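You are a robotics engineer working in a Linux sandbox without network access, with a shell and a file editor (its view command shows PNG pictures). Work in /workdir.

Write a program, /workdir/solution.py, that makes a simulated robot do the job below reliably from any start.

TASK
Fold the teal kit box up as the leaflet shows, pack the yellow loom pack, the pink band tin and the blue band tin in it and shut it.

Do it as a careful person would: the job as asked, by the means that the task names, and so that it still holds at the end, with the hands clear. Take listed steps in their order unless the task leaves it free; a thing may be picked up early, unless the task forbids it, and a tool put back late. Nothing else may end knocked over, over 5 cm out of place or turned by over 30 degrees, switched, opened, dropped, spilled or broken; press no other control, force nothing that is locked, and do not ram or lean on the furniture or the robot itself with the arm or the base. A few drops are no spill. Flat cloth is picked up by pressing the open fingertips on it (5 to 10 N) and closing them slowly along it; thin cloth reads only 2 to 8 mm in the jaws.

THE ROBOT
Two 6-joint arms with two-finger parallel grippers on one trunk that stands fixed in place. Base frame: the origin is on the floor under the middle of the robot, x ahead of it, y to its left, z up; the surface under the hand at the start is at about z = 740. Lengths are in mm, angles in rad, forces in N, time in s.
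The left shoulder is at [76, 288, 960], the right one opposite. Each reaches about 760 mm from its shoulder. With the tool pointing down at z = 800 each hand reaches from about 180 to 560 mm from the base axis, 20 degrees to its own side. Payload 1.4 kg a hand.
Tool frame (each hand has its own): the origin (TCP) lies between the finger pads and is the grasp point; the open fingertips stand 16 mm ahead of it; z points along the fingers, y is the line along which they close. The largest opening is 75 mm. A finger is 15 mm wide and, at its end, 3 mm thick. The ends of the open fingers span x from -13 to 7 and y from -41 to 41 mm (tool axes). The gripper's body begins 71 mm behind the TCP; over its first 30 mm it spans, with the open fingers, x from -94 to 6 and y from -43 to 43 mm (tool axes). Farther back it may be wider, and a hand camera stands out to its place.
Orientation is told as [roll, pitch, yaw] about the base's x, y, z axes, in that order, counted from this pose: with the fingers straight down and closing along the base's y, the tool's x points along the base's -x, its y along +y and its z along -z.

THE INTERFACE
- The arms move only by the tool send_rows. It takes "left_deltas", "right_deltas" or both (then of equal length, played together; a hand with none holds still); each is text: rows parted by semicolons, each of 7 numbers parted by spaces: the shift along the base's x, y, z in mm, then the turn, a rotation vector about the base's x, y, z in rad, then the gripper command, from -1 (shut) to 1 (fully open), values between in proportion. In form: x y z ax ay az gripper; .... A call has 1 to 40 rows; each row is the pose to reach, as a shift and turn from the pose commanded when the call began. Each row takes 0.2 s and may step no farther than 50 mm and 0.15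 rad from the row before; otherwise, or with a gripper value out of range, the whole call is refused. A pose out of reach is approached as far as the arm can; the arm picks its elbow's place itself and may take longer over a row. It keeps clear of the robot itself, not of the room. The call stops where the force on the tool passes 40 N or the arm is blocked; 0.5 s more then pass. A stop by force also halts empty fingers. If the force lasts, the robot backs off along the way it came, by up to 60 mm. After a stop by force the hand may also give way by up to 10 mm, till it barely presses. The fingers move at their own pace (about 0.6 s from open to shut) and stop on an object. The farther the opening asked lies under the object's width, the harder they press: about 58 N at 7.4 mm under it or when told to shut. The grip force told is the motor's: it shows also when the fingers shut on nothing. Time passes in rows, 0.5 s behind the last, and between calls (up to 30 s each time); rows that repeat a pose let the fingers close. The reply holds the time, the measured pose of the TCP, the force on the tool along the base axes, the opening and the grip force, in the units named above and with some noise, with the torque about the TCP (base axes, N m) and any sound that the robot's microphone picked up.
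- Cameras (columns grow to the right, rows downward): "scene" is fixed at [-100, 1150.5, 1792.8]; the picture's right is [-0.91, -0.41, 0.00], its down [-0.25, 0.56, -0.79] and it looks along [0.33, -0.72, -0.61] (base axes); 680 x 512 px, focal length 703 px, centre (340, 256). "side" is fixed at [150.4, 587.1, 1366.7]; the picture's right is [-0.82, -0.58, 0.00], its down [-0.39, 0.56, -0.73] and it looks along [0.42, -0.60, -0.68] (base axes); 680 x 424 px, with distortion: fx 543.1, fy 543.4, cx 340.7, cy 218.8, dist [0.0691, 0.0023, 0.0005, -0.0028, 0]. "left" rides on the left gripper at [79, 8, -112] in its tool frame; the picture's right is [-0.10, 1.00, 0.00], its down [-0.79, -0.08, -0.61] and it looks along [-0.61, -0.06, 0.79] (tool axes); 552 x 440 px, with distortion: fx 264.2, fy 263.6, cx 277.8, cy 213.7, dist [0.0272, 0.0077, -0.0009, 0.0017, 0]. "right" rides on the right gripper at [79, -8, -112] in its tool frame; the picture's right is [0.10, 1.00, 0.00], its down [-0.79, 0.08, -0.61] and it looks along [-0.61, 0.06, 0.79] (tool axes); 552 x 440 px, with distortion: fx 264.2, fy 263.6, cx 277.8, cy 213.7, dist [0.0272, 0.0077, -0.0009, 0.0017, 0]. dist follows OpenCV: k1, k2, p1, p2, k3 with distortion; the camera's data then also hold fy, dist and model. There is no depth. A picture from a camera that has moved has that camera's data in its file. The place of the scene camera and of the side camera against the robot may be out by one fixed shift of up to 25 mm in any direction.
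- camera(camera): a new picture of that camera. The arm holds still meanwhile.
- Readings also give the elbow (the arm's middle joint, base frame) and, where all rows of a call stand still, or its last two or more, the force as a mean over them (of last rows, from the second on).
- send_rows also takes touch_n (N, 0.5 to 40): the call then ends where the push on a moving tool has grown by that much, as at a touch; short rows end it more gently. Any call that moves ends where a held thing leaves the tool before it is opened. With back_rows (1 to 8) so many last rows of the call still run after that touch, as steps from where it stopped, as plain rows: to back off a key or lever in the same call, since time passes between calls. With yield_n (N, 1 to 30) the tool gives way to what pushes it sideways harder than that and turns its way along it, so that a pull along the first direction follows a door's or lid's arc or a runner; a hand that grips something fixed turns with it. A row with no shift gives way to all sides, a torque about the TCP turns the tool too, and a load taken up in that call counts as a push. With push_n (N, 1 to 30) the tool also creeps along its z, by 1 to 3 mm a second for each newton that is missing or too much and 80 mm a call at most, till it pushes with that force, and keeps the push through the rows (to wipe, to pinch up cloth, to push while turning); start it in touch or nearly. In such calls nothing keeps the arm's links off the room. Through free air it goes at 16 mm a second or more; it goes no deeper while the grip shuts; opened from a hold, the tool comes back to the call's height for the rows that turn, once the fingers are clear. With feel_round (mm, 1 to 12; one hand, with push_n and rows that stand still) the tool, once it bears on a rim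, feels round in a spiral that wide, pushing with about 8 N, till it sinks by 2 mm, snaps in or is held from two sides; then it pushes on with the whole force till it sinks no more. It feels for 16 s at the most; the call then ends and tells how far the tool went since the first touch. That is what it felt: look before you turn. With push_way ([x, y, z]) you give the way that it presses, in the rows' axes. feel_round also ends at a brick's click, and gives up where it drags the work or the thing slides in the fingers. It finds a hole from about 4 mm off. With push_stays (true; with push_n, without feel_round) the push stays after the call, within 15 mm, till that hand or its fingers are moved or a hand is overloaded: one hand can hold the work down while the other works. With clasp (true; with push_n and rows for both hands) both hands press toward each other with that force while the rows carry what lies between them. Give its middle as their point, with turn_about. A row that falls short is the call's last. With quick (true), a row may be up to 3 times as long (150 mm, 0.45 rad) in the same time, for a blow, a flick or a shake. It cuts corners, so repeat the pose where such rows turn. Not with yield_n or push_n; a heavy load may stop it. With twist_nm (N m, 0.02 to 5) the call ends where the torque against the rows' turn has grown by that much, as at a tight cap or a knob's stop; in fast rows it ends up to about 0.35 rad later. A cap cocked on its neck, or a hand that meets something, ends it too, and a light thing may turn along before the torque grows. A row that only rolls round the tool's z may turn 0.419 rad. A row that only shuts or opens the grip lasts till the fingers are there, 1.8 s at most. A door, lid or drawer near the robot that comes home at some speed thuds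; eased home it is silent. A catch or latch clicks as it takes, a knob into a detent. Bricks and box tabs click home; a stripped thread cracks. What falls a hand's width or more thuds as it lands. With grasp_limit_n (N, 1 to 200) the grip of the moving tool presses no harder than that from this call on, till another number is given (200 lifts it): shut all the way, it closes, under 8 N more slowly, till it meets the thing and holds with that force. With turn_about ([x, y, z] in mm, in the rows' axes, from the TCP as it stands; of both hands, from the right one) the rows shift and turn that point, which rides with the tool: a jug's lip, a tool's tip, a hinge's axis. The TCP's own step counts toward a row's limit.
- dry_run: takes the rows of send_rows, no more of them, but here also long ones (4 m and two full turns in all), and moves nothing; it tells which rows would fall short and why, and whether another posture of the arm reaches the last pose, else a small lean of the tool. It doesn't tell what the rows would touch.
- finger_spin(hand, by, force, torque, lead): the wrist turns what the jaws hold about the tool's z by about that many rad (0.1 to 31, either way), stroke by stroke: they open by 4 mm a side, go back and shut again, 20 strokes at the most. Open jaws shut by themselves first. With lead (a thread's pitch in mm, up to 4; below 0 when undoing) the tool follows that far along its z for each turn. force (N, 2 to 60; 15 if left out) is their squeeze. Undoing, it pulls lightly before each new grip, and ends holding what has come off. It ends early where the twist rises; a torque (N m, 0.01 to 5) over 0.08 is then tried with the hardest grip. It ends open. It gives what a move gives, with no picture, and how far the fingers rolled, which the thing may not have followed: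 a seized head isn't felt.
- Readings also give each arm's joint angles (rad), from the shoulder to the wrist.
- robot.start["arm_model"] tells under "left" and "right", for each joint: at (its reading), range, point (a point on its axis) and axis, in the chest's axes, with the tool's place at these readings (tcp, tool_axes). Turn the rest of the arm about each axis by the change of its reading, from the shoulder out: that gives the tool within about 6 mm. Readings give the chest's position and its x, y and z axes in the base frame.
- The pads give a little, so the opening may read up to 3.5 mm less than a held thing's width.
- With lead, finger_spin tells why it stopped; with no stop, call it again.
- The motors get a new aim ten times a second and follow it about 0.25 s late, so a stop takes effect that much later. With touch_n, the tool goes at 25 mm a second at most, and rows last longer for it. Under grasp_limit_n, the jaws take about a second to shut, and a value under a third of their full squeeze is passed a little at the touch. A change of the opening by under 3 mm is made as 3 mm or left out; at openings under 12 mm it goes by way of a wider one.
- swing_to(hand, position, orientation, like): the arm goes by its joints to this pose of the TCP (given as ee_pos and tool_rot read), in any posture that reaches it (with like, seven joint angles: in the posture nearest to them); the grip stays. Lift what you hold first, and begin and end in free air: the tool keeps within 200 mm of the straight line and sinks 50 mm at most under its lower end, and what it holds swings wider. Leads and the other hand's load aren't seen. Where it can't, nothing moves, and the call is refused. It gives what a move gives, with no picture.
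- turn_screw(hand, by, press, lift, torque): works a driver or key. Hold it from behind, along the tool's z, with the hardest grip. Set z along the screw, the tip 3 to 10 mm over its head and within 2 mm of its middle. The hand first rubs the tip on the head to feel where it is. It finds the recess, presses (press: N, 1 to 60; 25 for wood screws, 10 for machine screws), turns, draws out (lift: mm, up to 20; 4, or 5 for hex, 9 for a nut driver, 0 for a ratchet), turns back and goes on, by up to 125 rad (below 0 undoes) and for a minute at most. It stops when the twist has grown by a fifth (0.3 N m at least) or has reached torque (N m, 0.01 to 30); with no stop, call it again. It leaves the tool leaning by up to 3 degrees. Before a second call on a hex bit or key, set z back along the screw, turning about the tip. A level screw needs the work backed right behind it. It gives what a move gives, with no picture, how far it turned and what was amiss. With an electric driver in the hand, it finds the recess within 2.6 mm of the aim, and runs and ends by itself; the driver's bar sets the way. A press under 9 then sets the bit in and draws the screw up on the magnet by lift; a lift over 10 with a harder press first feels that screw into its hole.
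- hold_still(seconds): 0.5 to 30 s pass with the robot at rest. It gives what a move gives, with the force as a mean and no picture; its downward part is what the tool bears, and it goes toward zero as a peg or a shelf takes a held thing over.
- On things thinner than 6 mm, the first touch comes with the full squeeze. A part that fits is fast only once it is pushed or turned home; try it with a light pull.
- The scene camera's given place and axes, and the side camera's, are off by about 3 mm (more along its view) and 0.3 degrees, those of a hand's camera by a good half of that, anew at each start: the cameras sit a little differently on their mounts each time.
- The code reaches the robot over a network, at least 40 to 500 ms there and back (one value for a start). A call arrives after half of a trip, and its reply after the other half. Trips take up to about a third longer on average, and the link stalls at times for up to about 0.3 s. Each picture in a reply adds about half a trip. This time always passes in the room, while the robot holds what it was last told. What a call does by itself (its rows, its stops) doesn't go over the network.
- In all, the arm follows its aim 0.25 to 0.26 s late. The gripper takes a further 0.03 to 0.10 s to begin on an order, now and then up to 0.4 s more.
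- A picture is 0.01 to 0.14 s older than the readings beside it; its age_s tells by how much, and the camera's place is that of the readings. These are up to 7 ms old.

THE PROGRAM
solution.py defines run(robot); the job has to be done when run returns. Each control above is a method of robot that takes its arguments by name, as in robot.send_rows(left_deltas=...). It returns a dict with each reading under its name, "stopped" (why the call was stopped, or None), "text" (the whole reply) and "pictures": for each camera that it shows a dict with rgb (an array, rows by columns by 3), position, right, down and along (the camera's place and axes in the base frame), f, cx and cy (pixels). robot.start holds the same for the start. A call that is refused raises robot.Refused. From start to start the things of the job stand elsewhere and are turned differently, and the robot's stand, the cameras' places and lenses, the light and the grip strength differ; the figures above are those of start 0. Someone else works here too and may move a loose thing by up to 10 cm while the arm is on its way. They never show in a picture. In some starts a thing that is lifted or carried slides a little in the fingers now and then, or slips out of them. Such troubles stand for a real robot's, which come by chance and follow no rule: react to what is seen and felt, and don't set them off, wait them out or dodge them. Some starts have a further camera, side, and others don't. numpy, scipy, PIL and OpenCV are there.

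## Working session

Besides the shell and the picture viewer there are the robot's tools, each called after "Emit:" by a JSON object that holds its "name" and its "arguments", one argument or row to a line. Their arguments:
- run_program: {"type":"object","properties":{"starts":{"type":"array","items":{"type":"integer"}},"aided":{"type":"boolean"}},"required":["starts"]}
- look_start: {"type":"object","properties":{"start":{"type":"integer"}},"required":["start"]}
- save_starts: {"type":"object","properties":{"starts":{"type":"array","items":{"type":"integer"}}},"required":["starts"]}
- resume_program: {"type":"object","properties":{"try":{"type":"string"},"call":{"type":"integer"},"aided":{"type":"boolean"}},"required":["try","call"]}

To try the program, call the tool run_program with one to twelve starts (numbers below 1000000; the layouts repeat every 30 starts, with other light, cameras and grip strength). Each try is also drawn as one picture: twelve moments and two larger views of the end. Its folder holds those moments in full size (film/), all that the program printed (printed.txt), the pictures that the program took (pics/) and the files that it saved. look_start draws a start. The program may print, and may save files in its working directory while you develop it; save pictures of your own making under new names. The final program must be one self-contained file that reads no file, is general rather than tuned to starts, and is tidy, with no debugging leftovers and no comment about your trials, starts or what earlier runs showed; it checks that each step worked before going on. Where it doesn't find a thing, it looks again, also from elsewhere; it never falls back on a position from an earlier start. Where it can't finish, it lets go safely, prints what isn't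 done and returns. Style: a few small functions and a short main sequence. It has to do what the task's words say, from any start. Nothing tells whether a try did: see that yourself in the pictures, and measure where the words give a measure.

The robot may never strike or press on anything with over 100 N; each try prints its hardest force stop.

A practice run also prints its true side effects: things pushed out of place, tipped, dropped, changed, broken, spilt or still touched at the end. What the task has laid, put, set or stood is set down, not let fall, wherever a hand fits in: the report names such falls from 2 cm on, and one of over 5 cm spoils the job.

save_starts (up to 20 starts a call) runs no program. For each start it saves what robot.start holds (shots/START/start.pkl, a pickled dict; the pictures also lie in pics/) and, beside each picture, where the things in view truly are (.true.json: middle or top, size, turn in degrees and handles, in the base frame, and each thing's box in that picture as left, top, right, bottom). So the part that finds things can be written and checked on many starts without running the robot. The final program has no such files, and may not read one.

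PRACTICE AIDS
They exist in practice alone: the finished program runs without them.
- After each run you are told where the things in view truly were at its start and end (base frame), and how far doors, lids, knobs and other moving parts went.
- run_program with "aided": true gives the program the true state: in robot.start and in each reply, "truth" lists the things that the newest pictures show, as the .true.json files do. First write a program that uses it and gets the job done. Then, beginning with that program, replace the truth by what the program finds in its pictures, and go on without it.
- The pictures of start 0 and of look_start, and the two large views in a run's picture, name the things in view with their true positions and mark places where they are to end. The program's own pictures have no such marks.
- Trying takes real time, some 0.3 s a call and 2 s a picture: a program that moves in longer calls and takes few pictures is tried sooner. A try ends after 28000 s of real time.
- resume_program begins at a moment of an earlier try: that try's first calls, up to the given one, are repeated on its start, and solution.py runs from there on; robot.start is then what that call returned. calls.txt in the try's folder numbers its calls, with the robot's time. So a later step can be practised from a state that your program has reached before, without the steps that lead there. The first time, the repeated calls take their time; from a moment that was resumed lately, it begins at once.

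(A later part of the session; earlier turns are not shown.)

```bash
cd /workdir && ls && ls src dev && wc -l src/*.py && cat src/a_core.py
```

```text
bak
dev
pics
runs
shots
solution.py
src
start0
dev:
__pycache__
avg.npy
body.py
boxm.py
bw_stats.py
bx.py
cal.py
cal_fit.pkl
calfit.py
calmod.py
calobs.pkl
cl.sh
close_drv.py
e_walls_old.txt
ed.py
fake.py
fk.py
flat.py
fliptest.py
full.py
h.py
half.npy
kin.py
last.sh
lg.py
lib.py
maps.py
outline.py
pm.py
reach.py
refine.py
rig0.py
rig1.py
roll_stats.py
show.py
steps.py
steps_old.py
tr.py
util.py

src:
a_core.py
b_see.py
c_survey.py
d_hands.py
e_walls.py
f_sides.py
g_lid.py
h_goods.py
y_main.py
  348 src/a_core.py
  188 src/b_see.py
   98 src/c_survey.py
  141 src/d_hands.py
  125 src/e_walls.py
  127 src/f_sides.py
  119 src/g_lid.py
  144 src/h_goods.py
  155 src/y_main.py
 1445 total
"""Folds the teal kit box, packs the loom pack and the two tins in it and shuts it.

Lengths are in mm and angles in degrees, except for joint angles and rotation vectors (rad).
The box frame lies under the middle of the box's floor: x to the right, y toward the lid, z up.
Hand poses are those of the point between the fingertips, written for the right hand in the box
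frame; for the left hand they are mirrored.
"""
import re

import cv2
import numpy as np
from numpy.linalg import inv, norm
from scipy.ndimage import map_coordinates
from scipy.optimize import least_squares
from scipy.spatial.transform import Rotation

LEFT, RIGHT = -1, 1
NAME = {LEFT: "left", RIGHT: "right"}
TABLE = 740.0
CARD = 1.5
FREE = (0, 0, 0)


class Trouble(Exception):
    """A step did not work."""


# ---------------------------------------------------------------- poses

def pose(turn=(0, 0, 0), at=(0, 0, 0)):
    matrix = np.eye(4)
    matrix[:3, :3] = cv2.Rodrigues(np.array(turn, float))[0]
    matrix[:3, 3] = at
    return matrix


def shift(x=0, y=0, z=0):
    return pose(at=(x, y, z))


def rx(angle):
    return pose((np.radians(angle), 0, 0))


def ry(angle):
    return pose((0, np.radians(angle), 0))


def rz(angle):
    return pose((0, 0, np.radians(angle)))


def sin(angle):
    return np.sin(np.radians(angle))


def cos(angle):
    return np.cos(np.radians(angle))


def heading(frame):
    return np.degrees(np.arctan2(frame[1, 0], frame[0, 0]))


def apply(frame, points):
    return np.asarray(points) @ frame[:3, :3].T + frame[:3, 3]


def difference(a, b):
    """The shift and the rotation vector that lead from pose a to pose b."""
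    return b[:3, 3] - a[:3, 3], Rotation.from_matrix(b[:3, :3] @ a[:3, :3].T).as_rotvec()


def blend(a, b, share):
    way, turn = difference(a, b)
    return shift(*(a[:3, 3] + way * share)) @ pose(turn * share) @ shift(*-a[:3, 3]) @ a


def steps(a, b, longest, widest):
    way, turn = difference(a, b)
    return int(max(norm(way) / longest, norm(turn) / widest)) + 1


def hand(x=0, y=0, z=0, yaw=0, out=0, front=0):
    """A hand pose. At yaw 0 the camera is in front and the fingers close along x; at 90 it is
    on the outer side. The hand's body leans outward by `out` and to the front by `front`."""
    return shift(x, y, z) @ ry(out) @ rx(front) @ rz(yaw + 90) @ ry(180)


def back(target, distance):
    """The same pose, drawn back along the fingers."""
    return target @ shift(0, 0, -distance)


def mirrored(side, target):
    return np.diag([side, 1, 1, 1.0]) @ target @ np.diag([1, side, 1, 1.0])


TIP = shift(0, 0, 16)


# ---------------------------------------------------------------- the arms

class Arm:
    """One arm's kinematics, its calibration and what it was last told."""

    JOINTS = [0, 1, 3, 4, 5, 6]
    STIFFNESS = np.array([80, 80, 80, 10, 10, 10.0])
    FRICTION = np.array([0.18, 0.42, 0.35, 0.055, 0.048, 0.042])
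    FARTHEST = 110  # with its command much farther off than this, the arm counts as blocked
    # How far joint zeros, the arm's base and its camera's mount may lie from their stated places.
    SPREAD = np.r_[np.radians([1.5, 1, 1, 4, 3, 3, 0.6, 0.9, 3]), 30, 30, 6, np.radians([0.2] * 3), [1.3] * 3]

    def __init__(self, side, start):
        self.side, self.name = side, NAME[side]
        model, chest = start["arm_model"][self.name], np.array(start["chest position"])
        self.home, self.range, points, axes = (np.array(model[key])[self.JOINTS]
                                               for key in ("at", "range", "point", "axis"))
        self.points, self.axes = points + chest, axes / norm(axes, axis=1)[:, None]
        self.tool = pose(Rotation.from_matrix(np.array(model["tool_axes"]).T).as_rotvec(), model["tcp"] + chest)
        self.error, self.sightings = np.zeros(18), []
        self.drift, self.told, self.adrift = np.zeros(6), 75.0, False
        self.read(start)
        self.rest(self.reading)

    def chain(self, q):
        """The TCP's pose at joint angles q, and each joint's place and axis."""
        frame, points, axes = np.eye(4), [], []
        for point, axis, angle in zip(self.points, self.axes, q - self.home):
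            points.append(apply(frame, point))
            axes.append(frame[:3, :3] @ axis)
            joint = pose(axis * angle)
            joint[:3, 3] = point - joint[:3, :3] @ point
            frame = frame @ joint
        return frame @ self.tool, np.array(points), np.array(axes)

    def solve(self, target, q):
        """Joint angles near q for a TCP pose, and by how much they miss it."""
        for _ in range(40):
            tcp, points, axes = self.chain(q)
            way, turn = difference(tcp, target)
            miss = np.r_[way, 200 * turn]
            if norm(miss) < 0.03:
                break
            jacobian = np.hstack([np.cross(axes, tcp[:3, 3] - points), 200 * axes]).T
            change = np.linalg.solve(jacobian.T @ jacobian + 25 * np.eye(6), jacobian.T @ miss)
            q = q + change * min(1, 0.4 / np.abs(change).max())
        return q, norm(miss)

    def base(self, error=None):
        error = self.error if error is None else error
        return shift(350, 0, TABLE) @ pose(error[6:9], error[9:12]) @ shift(-350, 0, -TABLE)

    def tcp(self, q, error=None):
        """Where the TCP truly is when the joints read q."""
        error = self.error if error is None else error
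        return self.base(error) @ self.chain(q + error[:6])[0]

    def tip(self):
        return self.tcp(self.q) @ TIP

    def reach(self, tip, q, margin=0.01):
        """Joint readings near q that bring the fingertips to a pose, or None."""
        q, miss = self.solve(inv(self.base()) @ tip @ inv(TIP), q + self.error[:6])
        q = q - self.error[:6]
        inside = np.all(q > self.range[:, 0] + margin) and np.all(q < self.range[:, 1] - margin)
        return q if miss < 1 and inside else None

    def levers(self, q):
        """Joint torques per newton at the fingertips."""
        tcp, points, axes = self.chain(q)
        return np.cross(axes, (tcp @ TIP)[:3, 3] - points) / 1000

    def lag(self, q, push):
        """How far the soft joints must be told beyond q to rest there and push so hard."""
        return (self.levers(q) @ push + self.drift * self.FRICTION) / self.STIFFNESS

    def plan(self, tip, push):
        """Works out the TCP pose to command for the next row."""
        q = self.reach(tip, self.goal)
        if q is None:
            raise Trouble(f"the {self.name} hand cannot reach far enough")
        self.drift = np.clip(self.drift + (q - self.goal) / 0.003, -1, 1)
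        self.goal, self.aim, self.push = q, tip, push
        tcp = self.chain(q)[0]
        for _ in range(3):
            self.planned = self.chain(q + self.lag(q, push))[0]
            push = push * min(1, self.FARTHEST / norm(difference(tcp, self.planned)[0] + 1e-6))

    def words(self, command, width):
        """A row as the robot takes it."""
        return " ".join(f"{v:.4f}" for v in np.r_[(*difference(self.command, command), width / 37.5 - 1)])

    def read(self, reply):
        turn = Rotation.from_euler("xyz", reply[self.name + "_tool_rot"]).as_rotvec()
        self.reading = pose(turn, reply[self.name + "_ee_pos"]) @ ry(180)
        self.q = self.solve(self.reading, np.array(reply[self.name + "_joint angles"])[self.JOINTS])[0]
        self.opening = reply[self.name + "_grip_width"]

    def rest(self, command):
        """Drops what was planned: the next move starts from where the hand is."""
        self.command = self.planned = command
        self.goal, self.aim, self.push, self.width = self.q, self.tip(), np.zeros(3), self.told

    def learn(self, mount, camera):
        """Refits the calibration with one more true pose of the hand's camera; returns the worst misfit."""
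        self.sightings.append((self.q, mount, camera))

        def misfit(scaled):
            error, parts = scaled * self.SPREAD, [scaled]
            for q, mount, camera in self.sightings:
                to_tip = inv(mount) @ TIP
                way, turn = difference(self.camera(q, mount, error) @ to_tip, camera @ to_tip)
                parts += [way, 220 * turn]
            return np.concatenate(parts)

        fit = least_squares(misfit, self.error / self.SPREAD, loss="soft_l1", f_scale=2, max_nfev=8)
        self.correct(fit.x * self.SPREAD)
        return np.abs(fit.fun[18:]).max()

    def correct(self, error):
        self.error = error
        self.aim = self.tcp(self.goal) @ TIP

    def camera(self, q, mount, error=None):
        error = self.error if error is None else error
        return self.tcp(q, error) @ mount @ pose(error[12:15], error[15:])


def leg(arms, goals, step):
    """The rows that lead the arms to their goals: in each, a TCP command and an opening for each arm."""
    goals = dict(zip(arms, goals))
    count = max(max(steps(arm.aim, target, step, 0.1), int(abs(width - arm.width) / 13) + 1, int(norm(push - arm.push) / 2.6) + 1)
                for arm, (target, width, push) in goals.items())
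    for left in range(count, 0, -1):
        for arm, (target, width, push) in goals.items():
            arm.width += (width - arm.width) / left
            arm.plan(blend(arm.aim, target, 1 / left), arm.push + (push - arm.push) / left)
        yield {arm: (arm.planned, arm.width) for arm in arms}


def spaced(rows):
    """The same rows, with more put in where a step would be longer than the robot allows."""
    last, fine = {arm: arm.command for arm in rows[0]}, []
    for row in rows:
        parts = max(steps(last[arm], command, 48, 0.145) for arm, (command, _) in row.items())
        fine += [{arm: (blend(last[arm], command, part / parts), width) for arm, (command, width) in row.items()}
                 for part in range(1, parts + 1)]
        last = {arm: command for arm, (command, _) in row.items()}
    return fine


class Rig:
    """The robot, and what is known of the job: the box's pose and folds, the hand that holds it,
    the sounds heard, the places of the goods and which of them the right hand carries."""

    def __init__(self, robot):
        self.robot = robot
        self.arms = {side: Arm(side, robot.start) for side in NAME}
        self.box, self.folds = np.eye(4), {}
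        self.holder, self.heard = None, ""
        self.places, self.load, self.lifted, self.goods_edge = {}, None, set(), 0

    def aim(self, side):
        return mirrored(side, inv(self.box) @ self.arms[side].aim)

    def tip(self, side):
        return mirrored(side, inv(self.box) @ self.arms[side].tip())

    def move(self, side, *keys, step=12, wait=1, **options):
        """Leads a hand through keys: each a pose, or (pose, opening) or (pose, opening, push)."""
        self.together({side: keys}, step, wait, **options)

    def together(self, keys, step=12, wait=1, **options):
        """The same for one or both hands; they arrive at their keys at the same time."""
        arms = [self.arms[side] for side in keys]
        try:
            rows = [row for goals in zip(*keys.values()) for row in leg(arms, map(self.goal, arms, goals), step)]
            rows += rows[-1:] * wait
            while rows:
                rows = self.send(spaced(rows), options)
        except Trouble:
            for arm in arms:
                arm.rest(arm.command)
            raise

    def goal(self, arm, key):
        """A key's pose, opening and push in the base frame; what it leaves out stays as it is."""
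        target, width, push = (*key, None)[:3] if isinstance(key, tuple) else (key, None, None)
        return (self.box @ mirrored(arm.side, target), arm.width if width is None else min(width, 75),
                arm.push if push is None else self.box[:3, :3] @ np.multiply(push, (arm.side, 1, 1)))

    def send(self, rows, options):
        """Plays as many rows as one call takes; returns those that are left."""
        deltas = {arm.name + "_deltas": ";".join(arm.words(*row[arm]) for row in rows[:40]) for arm in rows[0]}
        if "fall short" in self.robot.dry_run(**deltas)["text"]:
            raise Trouble("a move would fall short")
        reply = self.robot.send_rows(**deltas, **options)
        self.heard += reply["text"]
        stop = re.search(r"row (\d+)", reply["stopped"] or "")
        played = min(int(stop[1]) if stop else 40, len(rows))
        for arm, order in rows[played - 1].items():
            arm.command, arm.told = order
        orders = {arm: (arm.command, arm.told) for arm in self.arms.values()}
        for arm in orders:
            before = arm.reading
            arm.read(reply)
            if reply["stopped"]:
                arm.command, arm.adrift = arm.reading if arm in rows[0] else before, True
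        if not reply["stopped"]:
            return rows[played:]
        # Card that slides out from between open fingers ends a call too; the move then simply goes on.
        if any(f"({arm.name} hand): the held thing left" in reply["stopped"] and arm.told > 2 for arm in rows[0]):
            return [{**orders, **row} for row in rows[played - 1:]]
        for arm in orders:
            arm.rest(arm.command)
        raise Trouble(reply["stopped"])

    def anchor(self, side):
        """After a stop the commanded pose is only roughly known: this sets it anew, in free air."""
        arm = self.arms[side]
        if arm.adrift:
            turn = Rotation.from_matrix((arm.command @ ry(180))[:3, :3]).as_euler("xyz")
            arm.read(self.robot.swing_to(hand=arm.name, position=arm.command[:3, 3].tolist(), orientation=turn.tolist(),
                                         like=np.insert(arm.q, 2, 0).tolist()))
            arm.adrift = False

    def grasp(self, side, force=200):
        """Shuts the fingers with no more than that force; returns the opening."""
        self.move(side, (self.aim(side), 0), wait=3, grasp_limit_n=force)
        for _ in range(4):
            before = self.arms[side].opening
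            self.move(side, self.aim(side), wait=0)
            if before - self.arms[side].opening < 0.5:
                break
        return self.arms[side].opening

    def view(self, camera):
        """A new picture of a hand's camera (given by its side) or of a fixed one (by name)."""
        name = NAME.get(camera, camera)
        if camera in NAME:
            self.anchor(camera)
        view = View(self.robot.camera(camera=name)["pictures"][name])
        if camera in NAME:
            arm = self.arms[camera]
            view.mount = inv(arm.reading) @ view.pose
            view.pose = arm.camera(arm.q, view.mount)
        return view
```

```bash
cd /workdir && cat src/b_see.py
```

```text
# ---------------------------------------------------------------- the box's shape

def symmetric(half):
    return half + [(-x, y) for x, y in reversed(half)]


def blank_panels():
    """For each panel of the flat blank: its parent, a point of its crease, its way out, its rim."""
    panels = {
        "floor": (None, (0, 0), (0, 1), symmetric([(85.7, -51), (85.7, 51)])),
        "front": ("floor", (0, -51), (0, -1), symmetric([(7.5, -94), (10.5, -101.2), (83.3, -101.2), (83.3, -51)])),
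        "back": ("floor", (0, 51), (0, 1), symmetric([(83.3, 51), (83.3, 100), (77.2, 101)])),
        "lid": ("back", (0, 101), (0, 1), symmetric([(77.2, 101), (77.2, 200.6)])),
        "tuck": ("lid", (0, 200.6), (0, 1), symmetric([(72, 200.6), (72, 228), (65.6, 241.5), (52, 245.8)]))}
    ear = [(83.3, 53), (129.8, 56.7), (129.8, 83.8), (105, 98.3), (83.3, 99.6)]
    wing = [(77.2, 103.5), (86, 106), (96.4, 113), (107.5, 127), (118.5, 146), (118.5, 182), (77.2, 196.5)]
    for side in NAME:
        for name, parent, rim in (
                ("front ear", "front", [(x, -y) for x, y in ear]), ("back ear", "back", ear), ("wing", "lid", wing),
                ("outer", "floor", [(85.7, -52.6), (135.7, -52.6), (135.7, 52.6), (85.7, 52.6)]),
                ("top", ("outer", side), [(135.7, -48.8), (140.4, -48.6), (140.4, 48.6), (135.7, 48.8)]),
                ("inner", ("top", side), [(140.4, -48.6), (189, -45.7), (189, 45.7), (140.4, 48.6)])):
            rim = [(side * x, y) for x, y in rim]
            panels[name, side] = parent, rim[0], (side, 0), rim
    return panels


def rim_samples(rim, spacing=3.0):
    """Points along a rim, each with the rim's direction and its outward normal."""
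    rim = np.array(rim, float)
    sense = np.sign(cv2.contourArea(rim.astype(np.float32), True))
    for a, b in zip(rim, np.roll(rim, -1, 0)):
        along = (b - a) / norm(b - a)
        for t in np.linspace(0, 1, int(norm(b - a) / spacing) + 2)[:-1]:
            yield [*(a + t * (b - a)), 0], [*along, 0], [sense * along[1], -sense * along[0], 0]


PANELS = blank_panels()
RIMS = [np.array(list(rim_samples(panel[3]))) for panel in PANELS.values()]
OWNER = np.concatenate([np.full(len(rim), i) for i, rim in enumerate(RIMS)])
SAMPLES = np.concatenate(RIMS)


def panel_frames(folds):
    frames = {None: shift(z=CARD / 2)}
    for name, (parent, crease, way, _) in PANELS.items():
        turn = np.radians(folds.get(name, 0)) * np.array([way[1], -way[0], 0])
        frames[name] = frames[parent] @ shift(*crease) @ pose(turn) @ shift(*np.negative(crease))
    return np.array([frames[name] for name in PANELS])


def placed(frames, owner, points):
    return np.einsum("nij,nj->ni", frames[owner, :3, :3], points) + frames[owner, :3, 3]


# ---------------------------------------------------------------- seeing the box

class View:
    """A picture with its camera. `card` is 1 on teal, -1 on the light table and 0 where unsure."""

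    def __init__(self, picture):
        self.rgb = picture["rgb"].astype(np.float32)
        axes = np.array([picture["right"], picture["down"], picture["along"]]).T
        self.pose = pose(Rotation.from_matrix(axes).as_rotvec(), picture["position"])
        self.focal = np.array([picture["f"], picture.get("fy", picture["f"])])
        self.centre = np.array([picture["cx"], picture["cy"]])
        self.lens = picture.get("dist", np.zeros(5))
        smooth = cv2.GaussianBlur(self.rgb, (0, 0), 0.8) + 6
        cyan = smooth[..., 1:].mean(2)
        self.teal = (cyan - smooth[..., 0]) / (cyan + smooth[..., 0])
        light = np.clip((smooth[..., 0] - 70) / 25, 0, 1)
        self.card = np.clip((self.teal - 0.15) / 0.08, -light, 1)

    def project(self, points, camera=None):
        local = apply(inv(self.pose if camera is None else camera), points)
        depth = np.maximum(local[..., 2], 1)
        x, y = np.clip(local[..., 0] / depth, -3, 3), np.clip(local[..., 1] / depth, -3, 3)
        k1, k2, p1, p2, k3 = self.lens
        r = x * x + y * y
        gain = 1 + r * (k1 + r * (k2 + r * k3))
        return np.stack([x * gain + 2 * p1 * x * y + p2 * (r + 2 * x * x),
                         y * gain + 2 * p2 * x * y + p1 * (r + 2 * y * y)], -1) * self.focal + self.centre


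def pick(image, pixels, outside=0.0):
    return map_coordinates(image, [pixels[..., 1], pixels[..., 0]], order=1, cval=outside)


def beyond(name, folds):
    """Whether a panel moves with one of these folds."""
    return name is not None and (name in folds or beyond(PANELS[name][0], folds))


def outline(view, box, folds, without=()):
    """The box's silhouette: for each point its panel, its place on that, its pixel and normal."""
    shown = np.array([not beyond(name, without) for name in PANELS])
    frames = box @ panel_frames(folds)
    point, along, outward = SAMPLES[:, 0], SAMPLES[:, 1], SAMPLES[:, 2]
    at, ahead, outside, above = (view.project(placed(frames, OWNER, point + d)) for d in (0, along, outward, (0, 0, 1)))
    normal = (ahead - at)[:, ::-1] * (1, -1)
    normal /= norm(normal, axis=1)[:, None] + 1e-9
    normal *= np.sign(((outside - at) * normal).sum(1))[:, None]
    face = np.sign(((above - at) * normal).sum(1))[:, None] * CARD / 2
    mask = np.zeros(view.card.shape, np.uint8)
    for index in np.flatnonzero(shown):
        cv2.fillPoly(mask, [np.int32(at[OWNER == index] * 8)], 1, shift=3)
    at = at + face * (above - at)
    keep = np.all([pick(mask, at + d * normal, 1) == 0 for d in (2.5, 5)], 0) & shown[OWNER]
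    return OWNER[keep], (point + face * (0, 0, 1))[keep], at[keep], normal[keep]


def agreement(view, box, folds):
    """How many points of the silhouette have card inside and table outside, less those reversed."""
    _, _, at, normal = outline(view, box, folds)
    return (pick(view.card, at - 3 * normal) - pick(view.card, at + 3 * normal)).sum() / 2


def search(view, box, folds, reach, turn, without=()):
    """The best pose of the box on the table within so many mm and degrees of the given one."""
    while reach > 3:
        owner, points, at, normal = outline(view, box, folds, without)
        if len(owner) < 20:
            break
        some = np.linspace(0, len(owner) - 1, 150).astype(int)
        points = placed(panel_frames(folds), owner[some], points[some])
        count = 21 if reach > 40 else 9
        gap = 2 * reach / (count - 1) * view.focal[0] / norm(view.pose[:3, 3] - box[:3, 3])
        card = cv2.GaussianBlur(view.card, (0, 0), max(gap / 2.5, 1))
        steps = np.linspace(-reach, reach, count)
        ways = np.array([(x, y, 0) for x in steps for y in steps])
        best = []
        for angle in np.linspace(-turn, turn, count):
            pixels = view.project(apply(box @ rz(angle), points) + ways[:, None])
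            across = normal[some] * max(gap * 0.6, 2.5)
            score = (pick(card, pixels - across) - pick(card, pixels + across)).sum(1)
            best.append((score.max(), angle, ways[score.argmax()]))
        _, angle, way = max(best, key=lambda each: each[0])
        box = shift(*way) @ box @ rz(angle)
        reach, turn = reach * 2.5 / (count - 1), turn * 3 / (count - 1)
    return box


def edges(view, at, normal, span):
    """Where the picture changes from card to table within `span` pixels of each point."""
    steps = np.arange(-span - 3, span + 3.1, 0.5)
    line = at[:, None] + steps[:, None] * normal[:, None]
    teal, red = pick(view.teal, line, np.nan), pick(view.rgb[..., 0], line, np.nan)
    valid = (teal[:, :-12] - teal[:, 12:] > 0.15) & (red[:, 12:] > red[:, :-12] * 1.6 + 10) & (red[:, 12:] > 70)
    strength = np.nan_to_num(valid * (red[:, 7:-5] - red[:, 5:-7]))
    best = strength.argmax(1)
    ramp = np.take_along_axis(red, best[:, None] + np.arange(13), 1)
    low, high = ramp[:, :2].mean(1)[:, None], ramp[:, -2:].mean(1)[:, None]
    offset = steps[best] + 6.05 - 0.5 * np.clip((ramp - low) / (high - low + 1e-6), 0, 1).sum(1)
    return at + np.nan_to_num(offset)[:, None] * normal, (strength.max(1) > 8) & np.isfinite(offset)


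def refine(view, box, folds, loose=(), camera_spread=(0.004, 1.2), box_spread=20.0):
    """Fits the camera's pose, the box's pose and the loose folds to the edges in the picture.
    Returns them with the number of edge points that agree."""
    spread = np.r_[np.repeat(camera_spread, 3), box_spread, box_spread, box_spread / 2, [15] * len(loose)]
    start, scaled, agreeing = view.pose, np.zeros(len(spread)), 0

    def state(scaled):
        x = scaled * spread
        angles = {**folds, **{name: folds.get(name, 0) + d for name, d in zip(loose, x[9:])}}
        return start @ pose(x[:3], x[3:6]), box @ shift(x[6], x[7]) @ rz(x[8]), angles

    for span in (12, 7, 4, 2):
        view.pose, *shape = state(scaled)
        owner, points, at, normal = outline(view, *shape)
        target, found = edges(view, at, normal, span)
        if found.sum() < 25:
            agreeing = 0
            break
        owner, points, target, normal = owner[found], points[found], target[found], normal[found]

        def misfit(scaled):
            camera, place, angles = state(scaled)
            pixels = view.project(placed(place @ panel_frames(angles), owner, points), camera)
            off, soft = ((pixels - target) * normal).sum(1), max(span / 5, 0.5)
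            return np.r_[np.sign(off) * np.sqrt(np.log1p((off / soft) ** 2)) * 0.4, scaled]

        fit = least_squares(misfit, scaled, method="lm", max_nfev=12 * len(scaled))
        scaled, agreeing = fit.x, int((np.abs(fit.fun[:len(owner)]) < 0.55).sum())
    view.pose = start
    return (*state(scaled), agreeing)
```

```bash
cd /workdir && cat src/c_survey.py src/d_hands.py
```

```text
# ---------------------------------------------------------------- finding the blank

def spot(x, y, turn=0):
    """A box frame at a place on the table, turned by so much from facing the robot."""
    return shift(x, y, TABLE) @ rz(turn - 90)


def seen_from(rig, side, frame):
    """Turns hand poses in another box frame into poses in the present one."""
    flip = np.diag([side, 1, 1, 1.0])
    return flip @ inv(rig.box) @ frame @ flip


def stand_aside(rig, *sides):
    keys = {}
    for side in sides:
        frame = spot(330, np.clip(rig.box[1, 3], 0, 200))
        keys[side] = [(seen_from(rig, side, frame) @ hand(260, -20, 170, 30, 5, 15), None, FREE)]
    rig.together(keys, step=40, wait=0)


def locate(rig, view, *loose, reach=110):
    """Finds the box anew in a picture and measures the loose folds; tells whether it is seen clearly."""
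    fits = []
    for box in (rig.box, *(search(view, rig.box, rig.folds, reach, 25, without) for without in {(), loose})):
        folds = dict(rig.folds)
        for name in loose:
            folds[name] = max(range(-50, 140, 3), key=lambda angle: agreement(view, box, {**folds, name: angle}))
        fits.append(refine(view, box, folds, loose))
    _, box, folds, agreeing = max(fits, key=lambda fit: fit[3])
    if DEBUG: print('agreeing', agreeing, end='')
    if agreeing > 115:
        rig.box, rig.folds = box, folds
    return agreeing > 115


def look(rig, side, *loose):
    """Looks at the box with a hand's camera, if need be from a second place."""
    for place, reach in (((75, -40, 165, 25, 12, 20), 110), ((130, -20, 175, 45, 20, 20), 170)):
        frame = spot(np.clip(rig.box[0, 3], 365, 400), rig.box[1, 3])
        rig.move(side, (seen_from(rig, side, frame) @ hand(*place), 0, FREE), step=35, wait=2)
        if locate(rig, rig.view(side), *loose, reach=reach):
            return
    raise Trouble("the box is not seen clearly")


def find_blank(rig, views):
    """Takes the blank's rough pose from the picture that shows it best."""
    found = [(search(view, spot(360, 130), {}, 240, 60), view) for view in views]
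    box, view = max(found, key=lambda each: agreement(each[1], each[0], {}))
    seen = agreement(view, box, {}) > 220
    rig.box = box if seen else spot(360, 130)
    return seen


def calibrate(rig, side):
    """Looks at the blank from several postures to learn where the hand truly is."""
    arm, misfit = rig.arms[side], 0
    frame = spot(np.clip(rig.box[0, 3] + 40, 365, 390), np.clip(rig.box[1, 3], 40, 160 if side == LEFT else 110))
    for x, y, z, *turns in ((75, -40, 165, 25, 12, 20), (30, -30, 120, 0, 0, 15), (90, -20, 85, -10, 40, 5),
                            (30, 0, 70, 10, 0, 28), (60, -20, 110, 45, -5, 15), (110, 10, 80, 50, 25, 22),
                            (130, 30, 110, 90, 10, 10), (100, 0, 70, 90, 38, 10), (70, 20, 70, 70, 15, -8)):
        rig.move(side, (seen_from(rig, side, frame) @ hand(x, y, z, *turns), 30), step=35, wait=2)
        view = rig.view(side)
        view.pose = rig.box @ inv(search(view, rig.box, {}, 40 if arm.sightings else 90, 10)) @ view.pose
        camera, _, _, agreeing = refine(view, rig.box, {}, camera_spread=(0.05, 15), box_spread=0.01)
        if agreeing > 110:
            misfit = arm.learn(view.mount, camera)
    stand_aside(rig, side)
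    if DEBUG: print('calibrated', side, len(arm.sightings), round(misfit, 1))
    return len(arm.sightings) >= 6 and misfit < 12


def survey(rig):
    """Finds the blank and calibrates both arms on it; begins anew if it did not lie still meanwhile."""
    views = [View(picture) for picture in rig.robot.start["pictures"].values()]
    for _ in range(4):
        seen = find_blank(rig, views)
        stand_aside(rig, LEFT, RIGHT)
        if seen and calibrate(rig, LEFT) and calibrate(rig, RIGHT):
            # The box was only roughly found: what both arms agree on as their offset is rather the box's.
            common = np.zeros(18)
            common[8:11] = np.mean([arm.error[8:11] for arm in rig.arms.values()], 0)
            rig.box = before = inv(rig.arms[LEFT].base(common)) @ rig.box
            for arm in rig.arms.values():
                arm.correct(arm.error - common)
            look(rig, LEFT)
            if DEBUG: print('still', difference(before, rig.box)[0])
            if steps(before, rig.box, 7, 0.05) == 1:
                return
        stand_aside(rig, LEFT, RIGHT)
        for arm in rig.arms.values():
            arm.sightings = []
            arm.correct(np.zeros(18))
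        views = [rig.view(name) for name in rig.robot.start["pictures"]]
    raise Trouble("the flat box was not seen clearly")


# ---------------------------------------------------------------- holding and moving the box

READY = (190, -25, 110, 50, 25, 12)


def lowest(target, width=0):
    """How far the lowest corner of the fingertips lies under the point between them."""
    return -min((target[:3, :3] @ (x, y, 0))[2] for x in (-5, 6) for y in (-3 - width / 2, 3 + width / 2))


def on_card(target, width=0):
    return shift(z=CARD + lowest(target, width) - 1) @ target


def press(rig, target, width, force):
    """Sets the right hand's fingertips down and presses."""
    rig.move(RIGHT, (back(shift(z=35) @ target, 55), width, FREE), shift(z=12) @ target, step=30, wait=0)
    rig.move(RIGHT, target, (target, None, (0, 0, -1.5)), (target, None, (0, 0, -force)), step=5)


def press_on(rig, x, y):
    """Holds flat card down with two fingertips, the right hand leaning out of the other's way."""
    turn = np.interp(rig.box[:2, 3].sum(), (500, 620), (0, -25))
    press(rig, on_card(shift(x, y) @ rz(turn) @ hand(yaw=90, out=38), 64), 64, 18)


def lift_off(rig, *sides):
    rig.together({side: [(rig.aim(side), None, FREE), shift(z=12) @ rig.aim(side),
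                         back(shift(z=45) @ rig.aim(side), 25)] for side in sides}, step=25, wait=0)


def drag(rig, goal, sides=(LEFT, RIGHT), force=5):
    """Slides the open blank to a new place under the fingertips."""
    starts, ends, far = {}, {}, np.clip((rig.box[0, 3] - 290) / 100, 0, 1)
    for side in sides:
        turned = seen_from(rig, side, spot(0, 0)) @ hand(yaw=75, out=28, front=12 * far)
        turned[:3, 3] = 0
        place = (112 - side * np.interp(rig.box[1, 3], (90, 170), (30, 0)), 25 - 35 * far, 0)
        starts[side] = shift(*place) @ on_card(turned)
        ends[side] = shift(*apply(seen_from(rig, side, goal), place)) @ on_card(turned)
    rig.together({side: [(back(at, 70), 0, FREE), shift(z=12) @ at] for side, at in starts.items()}, step=30, wait=0)
    rig.together({side: [at, (at, None, (0, 0, -1.5)), (at, None, (0, 0, -force))] for side, at in starts.items()}, step=5)
    keys = {}
    for side in sides:
        way, off = ends[side][:3, 3] - starts[side][:3, 3], rig.tip(side)[:3, 3] - starts[side][:3, 3]
        off, push = shift(*off[:2]), force * (0.36 * way / max(norm(way), 5) - (0, 0, 1))
        keys[side] = [(off @ starts[side], None, push), off @ ends[side]]
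    rig.together(keys, step=12)
    rig.box = goal
    for side in sides:
        rig.arms[side].aim = rig.arms[side].tip()
    lift_off(rig, *sides)


def free_blank(rig):
    """The goods' board may lie on the blank's flap: holds the board and draws the blank away from it."""
    find_goods(rig, *GOODS)
    first, middle, last = sorted((place[:2, 3] for place in rig.places.values()), key=lambda at: at[1])
    across = (last - first)[::-1] * (48, -48) / norm(last - first)
    beside = min((at + way for at in (first, middle, last) for way in (across, -across)),
                 key=lambda at: at[1] + 2 * max(abs(at[0] - 385), 65))

    for _ in range(3):
        gap = apply(rig.box, SAMPLES[:, 0])[:, 1].min() - last[1]
        if gap > 72:
            rig.goods_edge = last[1]
            return stand_aside(rig, RIGHT)
        press(rig, inv(rig.box) @ spot(*beside) @ hand(z=BOARD + 3, front=15), 0, 2.5)
        drag(rig, shift(0, 92 - gap) @ rig.box, [LEFT], 17)
        lift_off(rig, RIGHT)
        look(rig, LEFT)
    raise Trouble("the flat box did not come free of the board")


def bring(rig, goal):
    """Drags the blank till it is seen to lie near the goal."""
    for _ in range(3):
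        if steps(rig.box, goal, 20, 0.1) == 1:
            break
        drag(rig, goal)
        look(rig, LEFT)


def clamp(rig, side, grip):
    """Shuts the fingers on the front wall and presses the box on the table."""
    rig.move(side, (grip, 0), (grip, None, FREE), wait=2)
    if not 0.5 < rig.arms[side].opening < 3:
        raise Trouble("the front wall is not between the fingers")
    rig.move(side, (grip, None, (0, 0, -15)))
    rig.move(side, shift(0, (rig.tip(side) - grip)[1, 3]) @ grip, wait=0)
    rig.holder = side


def let_go(rig):
    side, rig.holder = rig.holder, None
    if side:
        aim = rig.aim(side)
        rig.move(side, (aim, None, FREE), (aim, rig.arms[side].opening + 18), aim, back(aim, 55), hand(*READY), step=20, wait=0)


def hold(rig, side, grip=hand(47, -51, 38, 90, 48)):
    """Takes the box by its upright front wall."""
    if rig.holder != side:
        let_go(rig)
        rig.move(-side, hand(*READY), step=30, wait=0)
        look(rig, side)
        rig.move(side, (back(shift(z=40) @ grip, 30), 30, FREE), back(grip, 35), grip, step=20, wait=0)
        clamp(rig, side, grip)


def carry(rig, goal, *helpers):
    """Moves the held box just clear of the table."""
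    keys = {}
    for side in (rig.holder, *helpers):
        grip = rig.aim(side)
        moved = seen_from(rig, side, goal) @ grip
        keys[side] = [(grip, None, FREE), shift(z=3) @ grip, shift(z=3) @ moved, moved,
                      (moved, None, (0, 0, -15 * (side == rig.holder)))]
    rig.together(keys, wait=2)
    rig.box = goal


def withdraw(rig):
    """After a trouble: the holding hand presses the box down again, the others draw back."""
    if rig.holder and rig.arms[rig.holder].opening < 0.5:
        rig.holder = None
    if rig.load and rig.arms[RIGHT].opening < GOODS[rig.load][3] - 8:
        rig.load = None
    for side, arm in rig.arms.items():
        aim = rig.aim(side)
        if side == rig.holder:
            rig.move(side, (shift(z=37 - aim[2, 3]) @ aim, 0, (0, 0, -15)))
        elif aim[2, 3] < 160:
            width = 0 if side == RIGHT and rig.load else arm.opening + 18
            rig.move(side, (aim, width, FREE), aim, back(aim, 20), shift(z=max(85 - aim[2, 3], 20)) @ back(aim, 45), wait=0)
    for side in NAME:
        if side != rig.holder:
            rig.move(side, hand(*READY), step=25, wait=0)
            stand_aside(rig, side)
```

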